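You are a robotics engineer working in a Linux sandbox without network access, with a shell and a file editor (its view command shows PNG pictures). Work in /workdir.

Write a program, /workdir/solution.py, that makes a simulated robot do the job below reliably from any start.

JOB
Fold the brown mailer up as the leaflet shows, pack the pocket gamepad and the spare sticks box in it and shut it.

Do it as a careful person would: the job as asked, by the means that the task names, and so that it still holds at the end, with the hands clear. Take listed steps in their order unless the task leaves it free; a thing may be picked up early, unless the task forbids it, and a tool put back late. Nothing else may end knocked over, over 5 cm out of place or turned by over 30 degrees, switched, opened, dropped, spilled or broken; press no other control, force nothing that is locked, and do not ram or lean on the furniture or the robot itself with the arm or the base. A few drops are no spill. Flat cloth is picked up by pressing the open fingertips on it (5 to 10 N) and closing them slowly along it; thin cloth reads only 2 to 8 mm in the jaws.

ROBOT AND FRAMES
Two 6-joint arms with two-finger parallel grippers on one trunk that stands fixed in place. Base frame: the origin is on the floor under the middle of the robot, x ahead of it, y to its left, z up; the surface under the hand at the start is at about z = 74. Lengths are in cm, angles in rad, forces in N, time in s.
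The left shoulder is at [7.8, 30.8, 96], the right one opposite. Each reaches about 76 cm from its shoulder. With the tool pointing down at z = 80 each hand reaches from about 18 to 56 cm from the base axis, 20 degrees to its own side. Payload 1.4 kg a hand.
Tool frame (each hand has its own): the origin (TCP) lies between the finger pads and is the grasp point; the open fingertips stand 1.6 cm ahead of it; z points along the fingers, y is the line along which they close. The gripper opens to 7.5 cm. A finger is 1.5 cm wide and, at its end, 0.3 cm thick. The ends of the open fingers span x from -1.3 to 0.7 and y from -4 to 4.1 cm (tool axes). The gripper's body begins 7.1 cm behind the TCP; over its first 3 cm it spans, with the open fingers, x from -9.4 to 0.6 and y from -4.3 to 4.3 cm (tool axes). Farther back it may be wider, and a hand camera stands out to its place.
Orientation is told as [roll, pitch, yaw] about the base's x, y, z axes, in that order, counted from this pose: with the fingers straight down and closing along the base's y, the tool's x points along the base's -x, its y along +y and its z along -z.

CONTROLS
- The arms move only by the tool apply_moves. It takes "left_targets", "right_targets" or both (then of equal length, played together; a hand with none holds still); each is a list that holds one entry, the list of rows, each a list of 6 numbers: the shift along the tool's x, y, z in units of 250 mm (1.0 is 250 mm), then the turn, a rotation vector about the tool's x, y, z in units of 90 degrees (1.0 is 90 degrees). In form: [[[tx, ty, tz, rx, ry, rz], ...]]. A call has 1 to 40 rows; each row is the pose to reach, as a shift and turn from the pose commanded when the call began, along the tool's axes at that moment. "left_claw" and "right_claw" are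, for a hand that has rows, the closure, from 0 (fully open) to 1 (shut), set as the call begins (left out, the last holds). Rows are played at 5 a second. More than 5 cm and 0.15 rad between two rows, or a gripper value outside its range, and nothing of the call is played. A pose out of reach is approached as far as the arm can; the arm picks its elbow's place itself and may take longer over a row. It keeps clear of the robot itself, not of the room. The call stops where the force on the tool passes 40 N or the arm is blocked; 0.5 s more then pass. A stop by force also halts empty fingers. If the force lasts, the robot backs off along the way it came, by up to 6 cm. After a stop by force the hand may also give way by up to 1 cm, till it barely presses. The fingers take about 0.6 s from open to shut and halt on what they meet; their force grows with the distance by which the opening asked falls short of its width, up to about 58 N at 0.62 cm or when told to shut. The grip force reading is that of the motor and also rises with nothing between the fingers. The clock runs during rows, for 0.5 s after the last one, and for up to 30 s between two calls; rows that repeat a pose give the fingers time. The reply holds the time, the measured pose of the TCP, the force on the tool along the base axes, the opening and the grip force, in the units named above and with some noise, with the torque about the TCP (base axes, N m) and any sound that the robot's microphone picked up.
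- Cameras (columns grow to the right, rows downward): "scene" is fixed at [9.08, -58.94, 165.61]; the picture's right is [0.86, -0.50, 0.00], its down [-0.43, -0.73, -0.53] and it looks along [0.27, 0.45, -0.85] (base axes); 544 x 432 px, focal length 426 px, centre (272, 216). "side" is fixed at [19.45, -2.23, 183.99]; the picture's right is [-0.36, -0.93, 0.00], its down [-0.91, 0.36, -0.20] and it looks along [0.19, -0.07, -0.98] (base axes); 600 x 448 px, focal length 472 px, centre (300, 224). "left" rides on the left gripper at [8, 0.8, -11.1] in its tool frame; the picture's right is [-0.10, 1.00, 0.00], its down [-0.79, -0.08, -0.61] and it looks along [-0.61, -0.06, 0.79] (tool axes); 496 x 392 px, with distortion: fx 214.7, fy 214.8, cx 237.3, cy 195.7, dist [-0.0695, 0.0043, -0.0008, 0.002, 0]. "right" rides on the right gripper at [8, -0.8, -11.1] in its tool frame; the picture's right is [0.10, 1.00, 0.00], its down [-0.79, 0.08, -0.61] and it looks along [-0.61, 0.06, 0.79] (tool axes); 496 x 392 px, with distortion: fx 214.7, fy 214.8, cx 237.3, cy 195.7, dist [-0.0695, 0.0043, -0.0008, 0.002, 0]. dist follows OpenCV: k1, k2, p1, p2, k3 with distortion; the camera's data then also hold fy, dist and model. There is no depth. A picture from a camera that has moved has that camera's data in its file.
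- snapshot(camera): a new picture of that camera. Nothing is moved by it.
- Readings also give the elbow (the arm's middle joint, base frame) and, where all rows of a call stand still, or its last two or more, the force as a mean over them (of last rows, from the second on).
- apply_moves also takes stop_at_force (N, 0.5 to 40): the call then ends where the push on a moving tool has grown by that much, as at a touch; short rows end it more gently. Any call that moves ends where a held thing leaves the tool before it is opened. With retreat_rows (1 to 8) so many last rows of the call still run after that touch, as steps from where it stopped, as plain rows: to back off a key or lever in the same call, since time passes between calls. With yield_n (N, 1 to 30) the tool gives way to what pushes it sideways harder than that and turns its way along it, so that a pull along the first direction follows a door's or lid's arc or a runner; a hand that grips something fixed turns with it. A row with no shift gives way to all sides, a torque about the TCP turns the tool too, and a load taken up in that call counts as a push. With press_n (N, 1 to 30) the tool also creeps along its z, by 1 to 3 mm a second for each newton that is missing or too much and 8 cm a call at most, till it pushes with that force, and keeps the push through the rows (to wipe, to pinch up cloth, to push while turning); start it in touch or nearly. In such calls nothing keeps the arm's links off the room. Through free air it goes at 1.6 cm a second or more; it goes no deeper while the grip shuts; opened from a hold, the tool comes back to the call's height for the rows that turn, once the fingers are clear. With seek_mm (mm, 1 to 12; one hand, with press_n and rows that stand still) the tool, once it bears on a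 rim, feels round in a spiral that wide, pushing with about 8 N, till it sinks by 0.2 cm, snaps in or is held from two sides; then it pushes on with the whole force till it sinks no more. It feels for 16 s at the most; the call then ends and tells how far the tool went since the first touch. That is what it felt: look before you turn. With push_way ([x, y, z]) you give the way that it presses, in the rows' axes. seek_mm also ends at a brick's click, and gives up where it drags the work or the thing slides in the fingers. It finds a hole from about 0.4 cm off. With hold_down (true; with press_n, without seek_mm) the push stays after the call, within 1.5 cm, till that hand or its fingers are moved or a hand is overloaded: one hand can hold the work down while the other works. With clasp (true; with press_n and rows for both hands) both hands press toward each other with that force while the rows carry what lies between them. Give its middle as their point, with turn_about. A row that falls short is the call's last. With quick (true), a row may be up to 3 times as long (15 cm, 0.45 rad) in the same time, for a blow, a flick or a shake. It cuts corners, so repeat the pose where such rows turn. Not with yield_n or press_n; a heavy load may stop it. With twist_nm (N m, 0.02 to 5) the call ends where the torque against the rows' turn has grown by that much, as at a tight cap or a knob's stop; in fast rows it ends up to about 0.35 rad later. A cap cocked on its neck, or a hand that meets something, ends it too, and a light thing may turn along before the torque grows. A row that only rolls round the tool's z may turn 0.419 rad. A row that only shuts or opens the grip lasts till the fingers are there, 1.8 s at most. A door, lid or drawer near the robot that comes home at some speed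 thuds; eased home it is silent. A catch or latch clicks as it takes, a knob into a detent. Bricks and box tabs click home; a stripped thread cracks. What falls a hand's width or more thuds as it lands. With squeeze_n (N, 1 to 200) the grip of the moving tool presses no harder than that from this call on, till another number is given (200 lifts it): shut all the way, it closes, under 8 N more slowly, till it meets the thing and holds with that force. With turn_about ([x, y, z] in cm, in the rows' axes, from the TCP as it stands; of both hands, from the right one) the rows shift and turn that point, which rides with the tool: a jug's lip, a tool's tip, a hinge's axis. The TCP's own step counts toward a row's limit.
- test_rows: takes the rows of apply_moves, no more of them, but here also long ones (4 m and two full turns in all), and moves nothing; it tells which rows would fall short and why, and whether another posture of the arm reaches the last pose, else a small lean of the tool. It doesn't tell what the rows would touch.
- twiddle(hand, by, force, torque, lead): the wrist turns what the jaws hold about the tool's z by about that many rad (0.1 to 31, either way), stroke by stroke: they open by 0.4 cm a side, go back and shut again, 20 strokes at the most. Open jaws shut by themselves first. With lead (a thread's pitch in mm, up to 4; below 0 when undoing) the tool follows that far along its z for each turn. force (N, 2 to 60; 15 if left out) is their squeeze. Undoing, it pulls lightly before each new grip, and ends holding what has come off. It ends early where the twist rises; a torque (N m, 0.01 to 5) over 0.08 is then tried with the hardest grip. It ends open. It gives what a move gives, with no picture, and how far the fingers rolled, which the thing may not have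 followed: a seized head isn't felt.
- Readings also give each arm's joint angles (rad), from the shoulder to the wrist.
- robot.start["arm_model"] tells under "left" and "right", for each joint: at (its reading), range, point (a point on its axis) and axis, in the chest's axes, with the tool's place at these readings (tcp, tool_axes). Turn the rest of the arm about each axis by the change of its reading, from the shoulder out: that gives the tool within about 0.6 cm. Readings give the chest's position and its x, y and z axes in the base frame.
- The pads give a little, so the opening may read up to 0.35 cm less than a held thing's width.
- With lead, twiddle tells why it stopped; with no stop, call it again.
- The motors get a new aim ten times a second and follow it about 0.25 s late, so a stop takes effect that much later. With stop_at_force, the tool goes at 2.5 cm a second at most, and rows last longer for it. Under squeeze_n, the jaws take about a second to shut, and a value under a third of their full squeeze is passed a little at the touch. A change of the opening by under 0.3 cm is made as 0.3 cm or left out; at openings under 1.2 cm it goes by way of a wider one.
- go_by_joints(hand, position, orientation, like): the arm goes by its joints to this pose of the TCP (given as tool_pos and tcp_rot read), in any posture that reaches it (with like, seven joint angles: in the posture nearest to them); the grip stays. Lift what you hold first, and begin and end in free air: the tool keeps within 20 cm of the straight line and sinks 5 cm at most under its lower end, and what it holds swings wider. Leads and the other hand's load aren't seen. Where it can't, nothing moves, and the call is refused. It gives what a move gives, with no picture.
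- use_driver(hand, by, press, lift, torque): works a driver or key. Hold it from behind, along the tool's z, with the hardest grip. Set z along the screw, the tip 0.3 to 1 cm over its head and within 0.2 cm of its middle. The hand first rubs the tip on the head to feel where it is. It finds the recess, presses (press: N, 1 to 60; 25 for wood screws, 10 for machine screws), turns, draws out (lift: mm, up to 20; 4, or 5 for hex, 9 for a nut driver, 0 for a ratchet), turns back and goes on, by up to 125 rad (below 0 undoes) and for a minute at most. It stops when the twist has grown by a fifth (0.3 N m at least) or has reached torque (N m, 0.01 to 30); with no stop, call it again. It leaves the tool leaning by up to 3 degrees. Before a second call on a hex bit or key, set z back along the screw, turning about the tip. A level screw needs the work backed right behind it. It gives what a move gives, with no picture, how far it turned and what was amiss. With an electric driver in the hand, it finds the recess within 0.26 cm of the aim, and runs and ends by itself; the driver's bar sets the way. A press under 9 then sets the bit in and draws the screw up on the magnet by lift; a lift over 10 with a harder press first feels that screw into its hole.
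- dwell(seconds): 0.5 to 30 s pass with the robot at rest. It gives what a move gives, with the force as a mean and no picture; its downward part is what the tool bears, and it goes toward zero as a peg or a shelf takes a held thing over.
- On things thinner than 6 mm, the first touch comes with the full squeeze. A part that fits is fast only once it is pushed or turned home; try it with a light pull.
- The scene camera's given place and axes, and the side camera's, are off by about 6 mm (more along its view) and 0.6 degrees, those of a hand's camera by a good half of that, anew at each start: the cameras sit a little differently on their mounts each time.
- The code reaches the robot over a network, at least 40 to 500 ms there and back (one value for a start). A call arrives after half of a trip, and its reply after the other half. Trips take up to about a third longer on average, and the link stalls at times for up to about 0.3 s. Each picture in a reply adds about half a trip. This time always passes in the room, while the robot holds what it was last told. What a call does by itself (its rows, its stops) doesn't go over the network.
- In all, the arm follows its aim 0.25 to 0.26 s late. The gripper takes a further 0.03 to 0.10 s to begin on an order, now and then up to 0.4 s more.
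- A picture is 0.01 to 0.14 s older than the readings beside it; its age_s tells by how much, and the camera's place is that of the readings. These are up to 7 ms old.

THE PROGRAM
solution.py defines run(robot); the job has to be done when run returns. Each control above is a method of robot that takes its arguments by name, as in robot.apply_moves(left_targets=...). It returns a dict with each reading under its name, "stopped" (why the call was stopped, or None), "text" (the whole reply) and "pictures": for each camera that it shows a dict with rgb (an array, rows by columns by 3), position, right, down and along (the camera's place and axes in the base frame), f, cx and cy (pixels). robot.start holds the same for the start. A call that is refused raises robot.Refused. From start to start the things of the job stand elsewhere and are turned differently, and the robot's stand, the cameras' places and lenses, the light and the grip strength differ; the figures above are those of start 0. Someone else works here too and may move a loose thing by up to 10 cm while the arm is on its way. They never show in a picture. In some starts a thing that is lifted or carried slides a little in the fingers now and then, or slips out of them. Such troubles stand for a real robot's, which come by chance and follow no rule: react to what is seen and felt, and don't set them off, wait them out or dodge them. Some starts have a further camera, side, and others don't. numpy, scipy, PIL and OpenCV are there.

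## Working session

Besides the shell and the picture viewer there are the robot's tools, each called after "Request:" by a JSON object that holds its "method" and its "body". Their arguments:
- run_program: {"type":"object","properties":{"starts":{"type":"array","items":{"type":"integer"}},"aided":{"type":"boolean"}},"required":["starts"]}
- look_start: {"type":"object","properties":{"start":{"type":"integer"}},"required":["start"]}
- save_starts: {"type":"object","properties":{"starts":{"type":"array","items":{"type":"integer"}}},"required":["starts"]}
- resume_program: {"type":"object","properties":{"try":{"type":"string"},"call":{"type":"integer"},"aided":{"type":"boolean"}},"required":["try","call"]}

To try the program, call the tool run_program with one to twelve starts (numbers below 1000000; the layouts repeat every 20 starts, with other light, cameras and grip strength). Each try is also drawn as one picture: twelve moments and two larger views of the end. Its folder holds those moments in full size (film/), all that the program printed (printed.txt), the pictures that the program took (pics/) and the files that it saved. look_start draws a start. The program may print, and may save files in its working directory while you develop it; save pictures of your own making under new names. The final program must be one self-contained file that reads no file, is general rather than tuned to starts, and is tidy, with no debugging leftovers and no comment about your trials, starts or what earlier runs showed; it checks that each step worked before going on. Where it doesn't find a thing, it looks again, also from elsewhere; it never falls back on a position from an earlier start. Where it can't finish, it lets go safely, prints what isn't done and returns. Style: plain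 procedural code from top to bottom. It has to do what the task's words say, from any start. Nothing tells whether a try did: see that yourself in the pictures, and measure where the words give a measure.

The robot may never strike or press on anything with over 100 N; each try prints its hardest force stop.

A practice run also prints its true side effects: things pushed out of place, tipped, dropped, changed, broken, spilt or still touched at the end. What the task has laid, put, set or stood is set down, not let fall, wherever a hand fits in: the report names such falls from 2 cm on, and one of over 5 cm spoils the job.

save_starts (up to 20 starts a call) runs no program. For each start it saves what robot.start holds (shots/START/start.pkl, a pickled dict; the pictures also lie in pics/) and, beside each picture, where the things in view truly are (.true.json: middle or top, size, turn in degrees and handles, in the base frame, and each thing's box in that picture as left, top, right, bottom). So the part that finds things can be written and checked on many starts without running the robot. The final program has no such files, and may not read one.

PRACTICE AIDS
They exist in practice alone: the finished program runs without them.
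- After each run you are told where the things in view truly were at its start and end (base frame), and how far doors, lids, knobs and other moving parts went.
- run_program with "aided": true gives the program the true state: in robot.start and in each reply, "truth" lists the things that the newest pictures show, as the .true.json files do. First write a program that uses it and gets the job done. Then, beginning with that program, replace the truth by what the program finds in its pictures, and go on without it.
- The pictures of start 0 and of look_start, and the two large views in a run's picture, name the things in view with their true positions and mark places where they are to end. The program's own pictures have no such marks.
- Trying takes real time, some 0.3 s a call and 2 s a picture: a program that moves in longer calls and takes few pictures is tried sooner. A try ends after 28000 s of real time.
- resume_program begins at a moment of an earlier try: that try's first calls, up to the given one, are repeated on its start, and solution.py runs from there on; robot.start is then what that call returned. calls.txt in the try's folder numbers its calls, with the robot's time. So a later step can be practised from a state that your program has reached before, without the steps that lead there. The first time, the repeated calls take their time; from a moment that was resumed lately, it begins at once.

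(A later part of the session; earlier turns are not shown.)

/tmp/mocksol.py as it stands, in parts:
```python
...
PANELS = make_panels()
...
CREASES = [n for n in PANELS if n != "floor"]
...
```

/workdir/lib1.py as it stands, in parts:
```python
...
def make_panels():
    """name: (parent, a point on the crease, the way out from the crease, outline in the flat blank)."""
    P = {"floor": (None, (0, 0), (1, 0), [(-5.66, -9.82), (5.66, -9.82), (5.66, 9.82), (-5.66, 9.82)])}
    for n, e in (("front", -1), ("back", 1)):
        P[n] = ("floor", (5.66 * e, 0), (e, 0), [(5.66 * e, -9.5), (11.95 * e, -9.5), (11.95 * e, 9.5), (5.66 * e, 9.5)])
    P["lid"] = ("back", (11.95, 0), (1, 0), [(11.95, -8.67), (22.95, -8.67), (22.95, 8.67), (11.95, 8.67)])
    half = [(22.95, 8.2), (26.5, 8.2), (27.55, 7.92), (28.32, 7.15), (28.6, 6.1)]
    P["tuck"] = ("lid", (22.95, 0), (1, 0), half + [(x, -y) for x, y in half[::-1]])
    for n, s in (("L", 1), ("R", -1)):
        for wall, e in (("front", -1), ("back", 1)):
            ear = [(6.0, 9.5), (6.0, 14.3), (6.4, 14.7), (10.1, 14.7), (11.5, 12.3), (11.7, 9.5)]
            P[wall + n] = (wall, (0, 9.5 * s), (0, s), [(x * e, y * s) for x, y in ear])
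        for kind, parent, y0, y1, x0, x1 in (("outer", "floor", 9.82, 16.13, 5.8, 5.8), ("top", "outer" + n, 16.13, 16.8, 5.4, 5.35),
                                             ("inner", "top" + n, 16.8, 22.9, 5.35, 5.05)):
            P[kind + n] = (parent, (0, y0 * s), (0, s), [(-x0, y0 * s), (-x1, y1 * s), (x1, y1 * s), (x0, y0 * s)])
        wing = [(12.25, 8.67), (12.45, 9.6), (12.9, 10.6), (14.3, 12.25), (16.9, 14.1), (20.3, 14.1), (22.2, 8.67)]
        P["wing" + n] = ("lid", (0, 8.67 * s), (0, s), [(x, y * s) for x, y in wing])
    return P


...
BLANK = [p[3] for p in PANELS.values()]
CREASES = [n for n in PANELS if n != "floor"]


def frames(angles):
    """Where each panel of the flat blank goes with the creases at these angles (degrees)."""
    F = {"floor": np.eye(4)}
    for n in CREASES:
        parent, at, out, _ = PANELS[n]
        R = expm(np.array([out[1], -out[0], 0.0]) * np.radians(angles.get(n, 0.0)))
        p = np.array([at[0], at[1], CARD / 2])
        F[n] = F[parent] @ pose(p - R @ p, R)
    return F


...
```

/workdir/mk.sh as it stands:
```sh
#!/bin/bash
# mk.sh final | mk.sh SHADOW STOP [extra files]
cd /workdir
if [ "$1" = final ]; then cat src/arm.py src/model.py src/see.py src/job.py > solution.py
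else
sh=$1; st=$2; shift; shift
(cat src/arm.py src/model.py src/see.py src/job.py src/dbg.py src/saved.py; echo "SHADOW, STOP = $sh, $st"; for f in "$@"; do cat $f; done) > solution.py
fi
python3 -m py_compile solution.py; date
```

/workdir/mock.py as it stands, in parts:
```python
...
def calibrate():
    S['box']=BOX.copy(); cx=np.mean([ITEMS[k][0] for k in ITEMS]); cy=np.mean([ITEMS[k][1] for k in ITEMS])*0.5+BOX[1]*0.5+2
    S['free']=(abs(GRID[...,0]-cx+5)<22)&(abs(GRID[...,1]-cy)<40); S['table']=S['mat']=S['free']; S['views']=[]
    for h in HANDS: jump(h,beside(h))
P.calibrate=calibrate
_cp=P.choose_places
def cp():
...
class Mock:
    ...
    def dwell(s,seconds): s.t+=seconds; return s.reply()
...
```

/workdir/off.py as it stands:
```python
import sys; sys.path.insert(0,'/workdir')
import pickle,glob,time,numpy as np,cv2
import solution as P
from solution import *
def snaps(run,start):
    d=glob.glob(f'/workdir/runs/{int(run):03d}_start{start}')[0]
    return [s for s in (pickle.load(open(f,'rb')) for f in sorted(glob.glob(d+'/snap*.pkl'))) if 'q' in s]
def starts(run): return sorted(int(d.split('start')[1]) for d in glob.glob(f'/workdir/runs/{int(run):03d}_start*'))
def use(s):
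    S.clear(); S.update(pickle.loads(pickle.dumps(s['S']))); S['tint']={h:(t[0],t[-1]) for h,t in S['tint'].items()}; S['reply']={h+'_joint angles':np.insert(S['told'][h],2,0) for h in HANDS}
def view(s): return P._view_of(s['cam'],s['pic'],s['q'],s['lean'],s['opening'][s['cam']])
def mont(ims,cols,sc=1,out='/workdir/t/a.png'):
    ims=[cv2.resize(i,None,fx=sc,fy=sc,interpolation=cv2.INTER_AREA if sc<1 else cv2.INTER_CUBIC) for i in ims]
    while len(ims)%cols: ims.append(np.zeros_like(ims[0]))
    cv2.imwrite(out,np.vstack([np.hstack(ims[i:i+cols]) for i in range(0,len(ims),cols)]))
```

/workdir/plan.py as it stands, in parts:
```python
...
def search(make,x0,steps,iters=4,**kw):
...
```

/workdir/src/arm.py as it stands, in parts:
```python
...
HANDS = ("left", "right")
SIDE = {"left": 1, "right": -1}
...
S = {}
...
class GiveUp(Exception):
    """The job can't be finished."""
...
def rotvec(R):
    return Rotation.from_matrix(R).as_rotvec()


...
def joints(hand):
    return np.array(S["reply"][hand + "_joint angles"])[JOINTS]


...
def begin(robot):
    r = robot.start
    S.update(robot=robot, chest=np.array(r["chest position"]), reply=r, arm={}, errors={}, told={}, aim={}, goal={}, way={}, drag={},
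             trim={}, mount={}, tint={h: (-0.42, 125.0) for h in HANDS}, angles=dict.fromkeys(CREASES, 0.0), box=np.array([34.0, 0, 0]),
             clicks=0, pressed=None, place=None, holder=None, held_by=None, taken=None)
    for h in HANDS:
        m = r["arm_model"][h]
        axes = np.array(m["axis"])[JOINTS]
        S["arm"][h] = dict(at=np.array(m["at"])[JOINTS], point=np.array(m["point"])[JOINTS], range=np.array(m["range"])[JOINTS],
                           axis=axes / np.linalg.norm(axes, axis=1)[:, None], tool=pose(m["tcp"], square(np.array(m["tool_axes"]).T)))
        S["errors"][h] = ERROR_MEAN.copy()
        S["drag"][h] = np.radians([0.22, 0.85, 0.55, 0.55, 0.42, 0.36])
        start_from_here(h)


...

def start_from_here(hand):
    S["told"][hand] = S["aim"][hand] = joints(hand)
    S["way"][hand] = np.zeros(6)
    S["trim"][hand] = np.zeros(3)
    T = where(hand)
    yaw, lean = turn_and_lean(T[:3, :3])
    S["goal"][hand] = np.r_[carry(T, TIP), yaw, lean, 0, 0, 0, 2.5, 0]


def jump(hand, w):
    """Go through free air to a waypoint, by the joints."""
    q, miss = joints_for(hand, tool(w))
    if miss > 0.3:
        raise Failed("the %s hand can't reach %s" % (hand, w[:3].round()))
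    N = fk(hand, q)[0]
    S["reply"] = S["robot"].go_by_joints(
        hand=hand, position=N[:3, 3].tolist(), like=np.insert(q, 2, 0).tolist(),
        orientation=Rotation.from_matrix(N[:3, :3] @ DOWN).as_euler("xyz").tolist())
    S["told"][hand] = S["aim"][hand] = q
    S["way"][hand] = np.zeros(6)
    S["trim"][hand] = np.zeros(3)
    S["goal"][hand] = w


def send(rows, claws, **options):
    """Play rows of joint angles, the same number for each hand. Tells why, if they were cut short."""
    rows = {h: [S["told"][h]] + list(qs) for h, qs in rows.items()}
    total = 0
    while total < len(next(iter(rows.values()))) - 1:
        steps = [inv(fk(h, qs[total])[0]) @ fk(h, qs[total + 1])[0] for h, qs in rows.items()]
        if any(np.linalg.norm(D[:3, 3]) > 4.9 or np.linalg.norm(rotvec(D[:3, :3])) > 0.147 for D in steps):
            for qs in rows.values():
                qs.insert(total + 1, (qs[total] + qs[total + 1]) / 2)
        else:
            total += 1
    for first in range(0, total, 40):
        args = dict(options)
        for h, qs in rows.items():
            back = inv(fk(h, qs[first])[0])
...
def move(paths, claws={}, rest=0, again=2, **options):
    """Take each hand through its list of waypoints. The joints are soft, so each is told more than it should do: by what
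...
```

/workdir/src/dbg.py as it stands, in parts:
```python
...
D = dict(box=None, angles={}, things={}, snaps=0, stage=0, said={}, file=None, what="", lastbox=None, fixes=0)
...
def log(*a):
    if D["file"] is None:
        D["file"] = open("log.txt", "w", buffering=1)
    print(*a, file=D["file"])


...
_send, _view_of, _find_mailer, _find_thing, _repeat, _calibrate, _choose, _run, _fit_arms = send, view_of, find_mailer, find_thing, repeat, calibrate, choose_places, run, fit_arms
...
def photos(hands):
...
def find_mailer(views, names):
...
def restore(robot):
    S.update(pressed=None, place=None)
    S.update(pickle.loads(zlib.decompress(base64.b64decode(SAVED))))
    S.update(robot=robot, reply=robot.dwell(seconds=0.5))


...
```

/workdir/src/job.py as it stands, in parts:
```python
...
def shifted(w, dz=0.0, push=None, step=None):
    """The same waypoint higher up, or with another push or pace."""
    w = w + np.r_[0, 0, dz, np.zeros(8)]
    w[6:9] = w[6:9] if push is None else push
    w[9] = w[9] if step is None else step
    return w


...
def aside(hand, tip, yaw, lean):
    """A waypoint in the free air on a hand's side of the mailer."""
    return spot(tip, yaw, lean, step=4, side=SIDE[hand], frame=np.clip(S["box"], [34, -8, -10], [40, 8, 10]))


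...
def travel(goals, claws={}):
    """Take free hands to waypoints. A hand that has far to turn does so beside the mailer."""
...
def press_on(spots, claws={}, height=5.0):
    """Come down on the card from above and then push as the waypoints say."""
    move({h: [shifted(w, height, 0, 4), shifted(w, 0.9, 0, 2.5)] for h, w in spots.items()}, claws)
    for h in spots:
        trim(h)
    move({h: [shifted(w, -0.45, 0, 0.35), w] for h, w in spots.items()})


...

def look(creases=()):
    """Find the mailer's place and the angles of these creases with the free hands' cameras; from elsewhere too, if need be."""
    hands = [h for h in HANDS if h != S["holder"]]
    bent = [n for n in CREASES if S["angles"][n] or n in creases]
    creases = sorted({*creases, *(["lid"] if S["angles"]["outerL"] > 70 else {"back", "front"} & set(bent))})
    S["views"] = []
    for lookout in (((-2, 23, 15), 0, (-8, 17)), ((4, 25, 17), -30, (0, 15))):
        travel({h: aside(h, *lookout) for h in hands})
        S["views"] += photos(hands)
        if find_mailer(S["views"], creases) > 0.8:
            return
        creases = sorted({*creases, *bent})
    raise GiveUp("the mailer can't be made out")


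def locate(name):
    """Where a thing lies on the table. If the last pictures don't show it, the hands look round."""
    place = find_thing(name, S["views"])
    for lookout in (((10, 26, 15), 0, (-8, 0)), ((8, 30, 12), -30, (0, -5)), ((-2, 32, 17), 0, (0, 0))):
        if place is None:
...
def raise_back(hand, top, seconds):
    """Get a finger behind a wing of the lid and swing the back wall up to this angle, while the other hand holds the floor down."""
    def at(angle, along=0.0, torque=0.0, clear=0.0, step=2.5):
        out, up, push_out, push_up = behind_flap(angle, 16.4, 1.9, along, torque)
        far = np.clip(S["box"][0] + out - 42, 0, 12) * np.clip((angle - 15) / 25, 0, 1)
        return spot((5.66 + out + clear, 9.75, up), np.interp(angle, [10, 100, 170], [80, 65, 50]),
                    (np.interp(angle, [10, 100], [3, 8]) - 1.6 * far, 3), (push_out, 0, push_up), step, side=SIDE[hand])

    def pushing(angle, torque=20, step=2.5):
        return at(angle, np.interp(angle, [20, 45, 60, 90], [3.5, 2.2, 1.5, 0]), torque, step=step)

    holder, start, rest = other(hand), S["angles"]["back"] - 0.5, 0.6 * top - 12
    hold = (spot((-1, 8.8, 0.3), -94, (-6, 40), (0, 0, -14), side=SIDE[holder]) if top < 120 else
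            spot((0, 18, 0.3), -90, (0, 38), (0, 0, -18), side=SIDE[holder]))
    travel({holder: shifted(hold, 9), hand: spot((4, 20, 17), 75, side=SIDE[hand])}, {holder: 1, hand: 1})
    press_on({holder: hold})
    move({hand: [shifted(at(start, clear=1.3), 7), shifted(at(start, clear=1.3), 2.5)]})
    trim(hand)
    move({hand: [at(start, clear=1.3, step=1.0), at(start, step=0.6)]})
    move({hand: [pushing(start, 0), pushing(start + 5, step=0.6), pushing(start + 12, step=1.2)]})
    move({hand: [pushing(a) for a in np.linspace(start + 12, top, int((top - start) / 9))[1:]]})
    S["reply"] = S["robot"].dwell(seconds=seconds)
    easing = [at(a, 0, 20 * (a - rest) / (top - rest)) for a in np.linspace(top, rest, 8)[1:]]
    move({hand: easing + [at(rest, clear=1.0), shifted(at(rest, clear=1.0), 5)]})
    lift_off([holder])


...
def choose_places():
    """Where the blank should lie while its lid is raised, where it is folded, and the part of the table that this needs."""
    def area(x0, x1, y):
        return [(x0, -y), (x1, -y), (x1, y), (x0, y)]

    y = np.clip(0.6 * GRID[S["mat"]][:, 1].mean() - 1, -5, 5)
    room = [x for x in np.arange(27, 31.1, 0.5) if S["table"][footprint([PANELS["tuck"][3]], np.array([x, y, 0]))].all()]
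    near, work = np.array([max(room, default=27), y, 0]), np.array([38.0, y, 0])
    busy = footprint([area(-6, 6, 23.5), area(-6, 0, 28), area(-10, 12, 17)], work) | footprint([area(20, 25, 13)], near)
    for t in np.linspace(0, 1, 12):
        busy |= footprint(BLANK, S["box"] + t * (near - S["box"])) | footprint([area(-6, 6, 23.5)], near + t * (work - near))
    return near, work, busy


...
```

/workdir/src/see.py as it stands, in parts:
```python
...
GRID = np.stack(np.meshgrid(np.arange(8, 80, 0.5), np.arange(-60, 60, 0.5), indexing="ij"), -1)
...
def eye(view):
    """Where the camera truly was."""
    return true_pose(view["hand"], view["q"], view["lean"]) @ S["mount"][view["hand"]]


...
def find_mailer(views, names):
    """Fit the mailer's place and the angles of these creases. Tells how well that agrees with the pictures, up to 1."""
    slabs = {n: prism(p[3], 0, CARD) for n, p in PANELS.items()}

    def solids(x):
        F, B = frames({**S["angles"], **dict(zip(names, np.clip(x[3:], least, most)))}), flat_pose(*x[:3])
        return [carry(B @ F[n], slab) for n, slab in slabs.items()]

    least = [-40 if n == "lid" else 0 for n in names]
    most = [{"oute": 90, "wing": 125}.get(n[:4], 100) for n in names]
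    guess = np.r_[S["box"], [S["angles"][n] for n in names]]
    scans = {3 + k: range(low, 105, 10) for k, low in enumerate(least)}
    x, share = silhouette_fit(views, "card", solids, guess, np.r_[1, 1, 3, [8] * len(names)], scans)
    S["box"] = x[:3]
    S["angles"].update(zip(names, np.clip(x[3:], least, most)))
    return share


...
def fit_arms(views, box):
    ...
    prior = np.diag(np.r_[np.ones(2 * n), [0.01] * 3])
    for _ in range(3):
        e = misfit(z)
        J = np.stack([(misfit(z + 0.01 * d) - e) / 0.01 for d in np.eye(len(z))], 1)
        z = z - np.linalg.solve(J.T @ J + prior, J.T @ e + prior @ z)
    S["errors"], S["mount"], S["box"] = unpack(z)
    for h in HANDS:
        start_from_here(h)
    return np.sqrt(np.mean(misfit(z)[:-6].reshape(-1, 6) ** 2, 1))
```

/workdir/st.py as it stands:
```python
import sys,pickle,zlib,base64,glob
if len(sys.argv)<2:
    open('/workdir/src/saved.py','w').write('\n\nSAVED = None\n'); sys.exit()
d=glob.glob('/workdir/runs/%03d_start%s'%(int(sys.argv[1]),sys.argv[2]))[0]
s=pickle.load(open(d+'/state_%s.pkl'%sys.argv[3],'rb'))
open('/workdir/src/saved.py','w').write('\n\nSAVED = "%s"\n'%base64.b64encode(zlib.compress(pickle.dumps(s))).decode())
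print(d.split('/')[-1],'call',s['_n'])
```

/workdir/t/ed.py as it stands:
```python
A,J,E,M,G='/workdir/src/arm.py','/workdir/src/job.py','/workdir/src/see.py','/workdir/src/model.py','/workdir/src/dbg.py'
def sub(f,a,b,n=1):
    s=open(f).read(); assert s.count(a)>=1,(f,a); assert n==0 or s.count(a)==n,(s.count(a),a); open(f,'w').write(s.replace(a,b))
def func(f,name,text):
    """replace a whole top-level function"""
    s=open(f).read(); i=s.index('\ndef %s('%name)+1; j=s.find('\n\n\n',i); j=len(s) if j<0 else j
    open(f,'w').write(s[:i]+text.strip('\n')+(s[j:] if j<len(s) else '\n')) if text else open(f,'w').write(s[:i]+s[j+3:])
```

```bash
cd /workdir; cat > t/e1.py <<'EOF'
exec(open('/workdir/t/ed.py').read())
sub(E,'''    for h in HANDS:
        start_from_here(h)
    return np.sqrt''','''    return np.sqrt''')
sub(A,'''        if any(np.linalg.norm(D[:3, 3]) > 4.9 or np.linalg.norm(rotvec(D[:3, :3])) > 0.147 for D in steps):''',
'''        swing = max(np.abs(qs[total + 1] - qs[total]).max() for qs in rows.values())
        if swing > 0.2 or any(np.linalg.norm(D[:3, 3]) > 4.9 or np.linalg.norm(rotvec(D[:3, :3])) > 0.147 for D in steps):''')
sub(A,'''            for h in HANDS:
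                start_from_here(h)
            return S["reply"]["stopped"]''','''            for h in HANDS:
                start_from_here(h)
            return S["reply"]["stopped"]''')
sub(A,'''def start_from_here(hand):
    S["told"][hand] = S["aim"][hand] = joints(hand)
''','''def start_from_here(hand):
    """After a stop the robot counts its rows from about where the hand is; only a jump makes that place exactly known again."""
    S["adrift"].add(hand)
    S["told"][hand] = S["aim"][hand] = joints(hand)
''')
sub(A,'''    S["told"][hand] = S["aim"][hand] = q
''','''    S["adrift"].discard(hand)
    S["told"][hand] = S["aim"][hand] = q
''')
sub(A,'''clicks=0, pressed=None,''','''adrift=set(), clicks=0, pressed=None,''')
sub(G,'''S.update(pressed=None, place=None)''','''S.update(pressed=None, place=None, adrift=set())''')
sub(G,'''    S.update(robot=robot, reply=robot.dwell(seconds=0.5))''','''    S["angles"].setdefault("floor", 0.0)
    S.update(robot=robot, reply=robot.dwell(seconds=0.5))''')
sub(M,'''    """name: (parent, a point on the crease, the way out from the crease, outline in the flat blank)."""
    P = {"floor": (None, (0, 0), (1, 0), [(-5.66, -9.82), (5.66, -9.82), (5.66, 9.82), (-5.66, 9.82)])}
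    for n, e in (("front", -1), ("back", 1)):
        P[n] = ("floor", (5.66 * e, 0)''','''    """name: (parent, a point on the crease, the way out from the crease, outline in the flat blank). The floor and the back
    wall both turn about their crease on the table, as the blank may rest on either."""
    P = {"floor": ("table", (5.66, 0), (-1, 0), [(-5.66, -9.82), (5.66, -9.82), (5.66, 9.82), (-5.66, 9.82)])}
    for n, parent, e in (("front", "floor", -1), ("back", "table", 1)):
        P[n] = (parent, (5.66 * e, 0)''')
sub(M,'''CREASES = [n for n in PANELS if n != "floor"]
''','')
sub(M,'''    F = {"floor": np.eye(4)}
    for n in CREASES:
        parent, at, out, _ = PANELS[n]
''','''    F = {"table": np.eye(4)}
    for n, (parent, at, out, _) in PANELS.items():
''')
sub(A,'dict.fromkeys(CREASES, 0.0)','dict.fromkeys(PANELS, 0.0)')
sub(E,'''    S["angles"].update(zip(names, np.clip(x[3:], least, most)))
''','''    S["angles"].update(zip(names, np.clip(x[3:], least, most)))
    S["angles"].update(back=S["angles"]["back"] + S["angles"]["floor"], floor=0.0)  # the next push lays the floor down
''')
func(J,'look','''
def look(creases=()):
    """Find the mailer's place and the angles of these creases with the free hands' cameras; from elsewhere too, if need be."""
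    hands = [h for h in HANDS if h != S["holder"]]
    bent = {n for n in PANELS if S["angles"][n] or n in creases}
    loose = {"lid"} if S["angles"]["outerL"] > 70 else {"back", "floor"} if bent == {"back"} else {"back", "front"} & bent
    creases = sorted({*creases, *loose})
    S["views"] = []
    for lookout in (((-2, 23, 15), 0, (-8, 17)), ((4, 25, 17), -30, (0, 15))):
        travel({h: aside(h, *lookout) for h in hands})
        for h in hands:
            if h in S["adrift"] and not S["holder"]:
                jump(h, S["goal"][h])
        S["views"] += photos(hands)
        if find_mailer(S["views"], creases) > 0.8:
            return
        creases = sorted({*creases, *bent})
    raise GiveUp("the mailer can't be made out")
''')
sub(J,'''    press_on({holder: hold})
    move({hand: [shifted(at(start, clear=1.3), 7), shifted(at(start, clear=1.3), 2.5)]})''','''    press_on({holder: hold})
    S["box"] = S["box"] + (top < 120) * np.array([0.3, -0.5 * SIDE[holder], 0])  # the slanting finger takes the blank along a little
    move({hand: [shifted(at(start, clear=1.3), 5.5), shifted(at(start, clear=1.3), 3, step=0.9)]})''')
sub(J,'''    room = [x for x in np.arange(27, 31.1, 0.5) if S["table"]''','''    farthest = max(27.5, GRID[S["mat"]][:, 0].min() + 2)
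    room = [x for x in np.arange(27, farthest + 0.1, 0.5) if S["table"]''')
EOF
python3 t/e1.py; grep -n CREASES src/*.py mock.py plan.py; python3 st.py; ./mk.sh 1 6; cat > t/x2.py <<'EOF'
import sys; sys.path.insert(0,"/workdir")
from off import *
for run in (59,68,69):
    for st in starts(run):
        L=[s for s in snaps(run,st) if s['who'].startswith('look')]
        for a,b in list(zip(L[::2],L[1::2])):
            if a['what'] not in ('lift the back wall','raise the lid') and not (a['box'][4]>15): continue
            if run==69 and st==5 and a['t']>150: continue
            use(b); S['angles']['floor']=0.0
            if S['angles']['front']: S['angles']['front']=0.0
            V=[view(a),view(b)]; t=time.time()
            sh=P._find_mailer(V,['back','floor'])
            print(run,st,a['what'][:9],'share %.2f'%sh,'err',(S['box']-b['box'][[0,1,3]]).round(1),'tilt',b['box'][4],'back %.1f/%.1f'%(S['angles']['back'],b['angles'].get('back',-99)),'%.1fs'%(time.time()-t))
EOF
python3 t/x2.py
```

```text
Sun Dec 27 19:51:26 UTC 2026
59 1 lift the  share 1.00 err [ 0.  -0.1 -0.5] tilt 6.0 back 6.0/7.2 0.1s
59 1 raise the share 0.99 err [ 0.1  0.1 -0.4] tilt 0.0 back 47.0/43.9 0.1s
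59 4 lift the  share 1.00 err [ 0.   0.2 -0.3] tilt 7.0 back 7.4/8.6 0.1s
59 4 raise the share 0.99 err [ 0.   0.1 -0.2] tilt 0.0 back 45.5/42.9 0.1s
59 9 lift the  share 0.99 err [-0.1 -0.  -0.2] tilt 0.0 back 0.5/-0.0 0.1s
59 9 lift the  share 0.99 err [-0.2  0.   0.2] tilt 7.0 back 7.0/8.2 0.1s
59 9 raise the share 0.99 err [ 0.  0. -0.] tilt 0.0 back 44.0/42.9 0.1s
59 9 latch the share 0.58 err [ 3.2 -6.   8.3] tilt 26.0 back 120.0/82.0 0.2s
59 9 latch the share 0.58 err [9.7 1.6 4. ] tilt 75.0 back 24.5/77.2 0.2s
59 9 latch the share 0.95 err [-4.4  1.2 -0.8] tilt 78.0 back 81.0/78.8 0.1s
59 9 latch the share 0.86 err [-3.9  0.9 -0.9] tilt 81.0 back 76.9/78.8 0.2s
59 9 latch the share 0.77 err [-3.5 -2.   6.8] tilt 84.0 back 70.5/84.2 0.1s
59 9 latch the share 0.62 err [-0.7  1.2  0.5] tilt 84.0 back 60.0/84.4 0.2s
59 10 lift the  share 0.99 err [ 0.   0.  -0.1] tilt 0.0 back 11.5/11.4 0.1s
59 10 raise the share 0.99 err [0.1 0.  0.2] tilt 0.0 back 45.0/43.4 0.1s
59 13 lift the  share 0.99 err [-0.2  0.1  0.9] tilt 7.0 back 10.1/8.7 0.1s
59 13 raise the share 0.99 err [-0.2 -0.2  0.5] tilt 0.0 back 46.5/43.2 0.1s
59 16 lift the  share 1.00 err [-0.2  0.1 -0.1] tilt 6.0 back 7.0/7.1 0.1s
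59 16 raise the share 0.99 err [ 0.1 -0.1 -0.2] tilt 0.0 back 43.5/42.4 0.1s
59 18 lift the  share 0.99 err [-0.1  0.1  0.1] tilt 0.0 back 8.5/10.0 0.1s
59 18 raise the share 0.99 err [-0.1 -0.1  0.3] tilt 7.0 back 7.0/8.0 0.1s
59 18 raise the share 0.99 err [-0.  -0.  -0.4] tilt 0.0 back 36.0/35.4 0.1s
68 3 lift the  share 1.00 err [0.  0.  0.2] tilt 9.0 back 10.0/10.1 0.1s
68 3 raise the share 1.00 err [0.1 0.  0.2] tilt 0.0 back 41.5/39.4 0.1s
68 3 bring the share 0.97 err [-0.5  0.2  0. ] tilt 34.0 back 32.2/34.3 0.2s
68 3 bring the share 0.99 err [-0.5  0.  -0.3] tilt 29.0 back 29.4/22.9 0.1s
68 3 bring the share 0.95 err [-0.3  0.   0.2] tilt 34.0 back 30.9/34.0 0.2s
68 3 bring the share 1.00 err [-0.7  0.1 -0. ] tilt 31.0 back 31.5/30.9 0.2s
68 3 bring the share 0.94 err [-0.1  0.1 -0.7] tilt 34.0 back 30.3/33.9 0.2s
68 14 lift the  share 1.00 err [0.1 0.  0.5] tilt 8.0 back 8.5/9.3 0.1s
68 14 raise the share 0.99 err [ 0.1 -0.   0.1] tilt 0.0 back 44.5/42.4 0.1s
68 14 bring the share 0.96 err [ 0.1 -0.   0.1] tilt 28.0 back 39.4/36.1 0.2s
68 14 bring the share 0.99 err [-0.6 -0.1 -0.1] tilt 31.0 back 33.9/31.1 0.2s
68 14 bring the share 0.96 err [-0.3 -0.  -0.2] tilt 28.0 back 41.8/36.0 0.2s
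68 14 bring the share 0.99 err [-0.8  0.1  0.2] tilt 34.0 back 37.5/33.7 0.1s
68 14 bring the share 0.99 err [-0.5 -0.1  0.5] tilt 25.0 back 27.9/24.6 0.2s
68 17 lift the  share 0.99 err [-0.   0.   0.1] tilt 0.0 back 11.0/11.1 0.1s
68 17 raise the share 0.99 err [ 0.1 -0.   0.5] tilt 0.0 back 38.5/37.8 0.1s
68 17 bring the share 0.95 err [-0.1 -0.   0.1] tilt 24.0 back 42.9/32.6 0.2s
68 17 bring the share 0.99 err [-0.6 -0.1  0. ] tilt 29.0 back 32.1/20.7 0.2s
69 3 lift the  share 1.00 err [ 0.1 -0.1  0.3] tilt 0.0 back 12.0/12.2 0.1s
69 3 raise the share 1.00 err [ 0.1 -0.1 -0.4] tilt 0.0 back 46.0/43.7 0.1s
69 5 lift the  share 1.00 err [-0.1 -0.  -0.5] tilt 8.0 back 9.6/9.4 0.1s
69 5 raise the share 1.00 err [-0.1  0.1 -0.3] tilt 8.0 back 8.6/9.1 0.1s
69 18 lift the  share 0.99 err [ 0.1 -0.  -0.5] tilt 0.0 back 0.0/0.0 0.1s
69 18 lift the  share 0.99 err [-0.1 -0.1 -0.4] tilt 9.0 back 9.5/9.7 0.1s
69 18 raise the share 0.99 err [ 0.1  0.  -0.2] tilt 0.0 back 43.5/41.9 0.1s
```

```bash
cd /workdir; python3 st.py; ./mk.sh 0 99; cat > t/sum.py <<'EOF'
import sys,glob,re
for d in sorted(glob.glob('/workdir/runs/%03d_start*'%int(sys.argv[1])),key=lambda d:int(d.split('start')[1])):
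    L=open(d+'/log.txt').read().split('\n'); st=0; tries={}; worst=(0,''); low=(9,'')
    for l in L:
        if l.startswith('STAGE'): st=int(l.split()[1])
        if l.startswith('  TRY'): tries[st]=tries.get(st,0)+1
        m=re.search(r'LOOK .* share ([\d.]+)',l)
        if m: low=min(low,(float(m[1]),st))
        m=re.search(r'LOOK .* err \(([-\d.]+),([-\d.]+)',l)
        if m: worst=max(worst,(max(abs(float(m[1])),abs(float(m[2]))),st))
    print(d.split('/')[-1],'last stage',st,'retries',{k:v for k,v in tries.items() if v>1},'worst look',worst,'low share',low,L[-2][:12])
EOF
cat > t/lg.sh <<'EOF'
#!/bin/bash
# lg.sh RUN START STAGE [grep pattern] 
awk -v s=$3 '/^STAGE/{p=($2==s)} p' /workdir/runs/$(printf %03d $1)_start$2/log.txt | grep -E "${4:-.}" | sed -E 's/ w0.00//g; s/<do_job:[0-9]+//; s/; the comm.*//; s/\(the readings[^)]*\)//; s/^([0-9]+) [0-9]+ /\1 /; s/([(,])-0(\.0)?([,)])/\10\3/g; s/([(,-])0\./\1./g; s/ +/ /g' | cut -c1-${W:-200}
EOF
chmod +x t/lg.sh
```

```text
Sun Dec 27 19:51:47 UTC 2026
```

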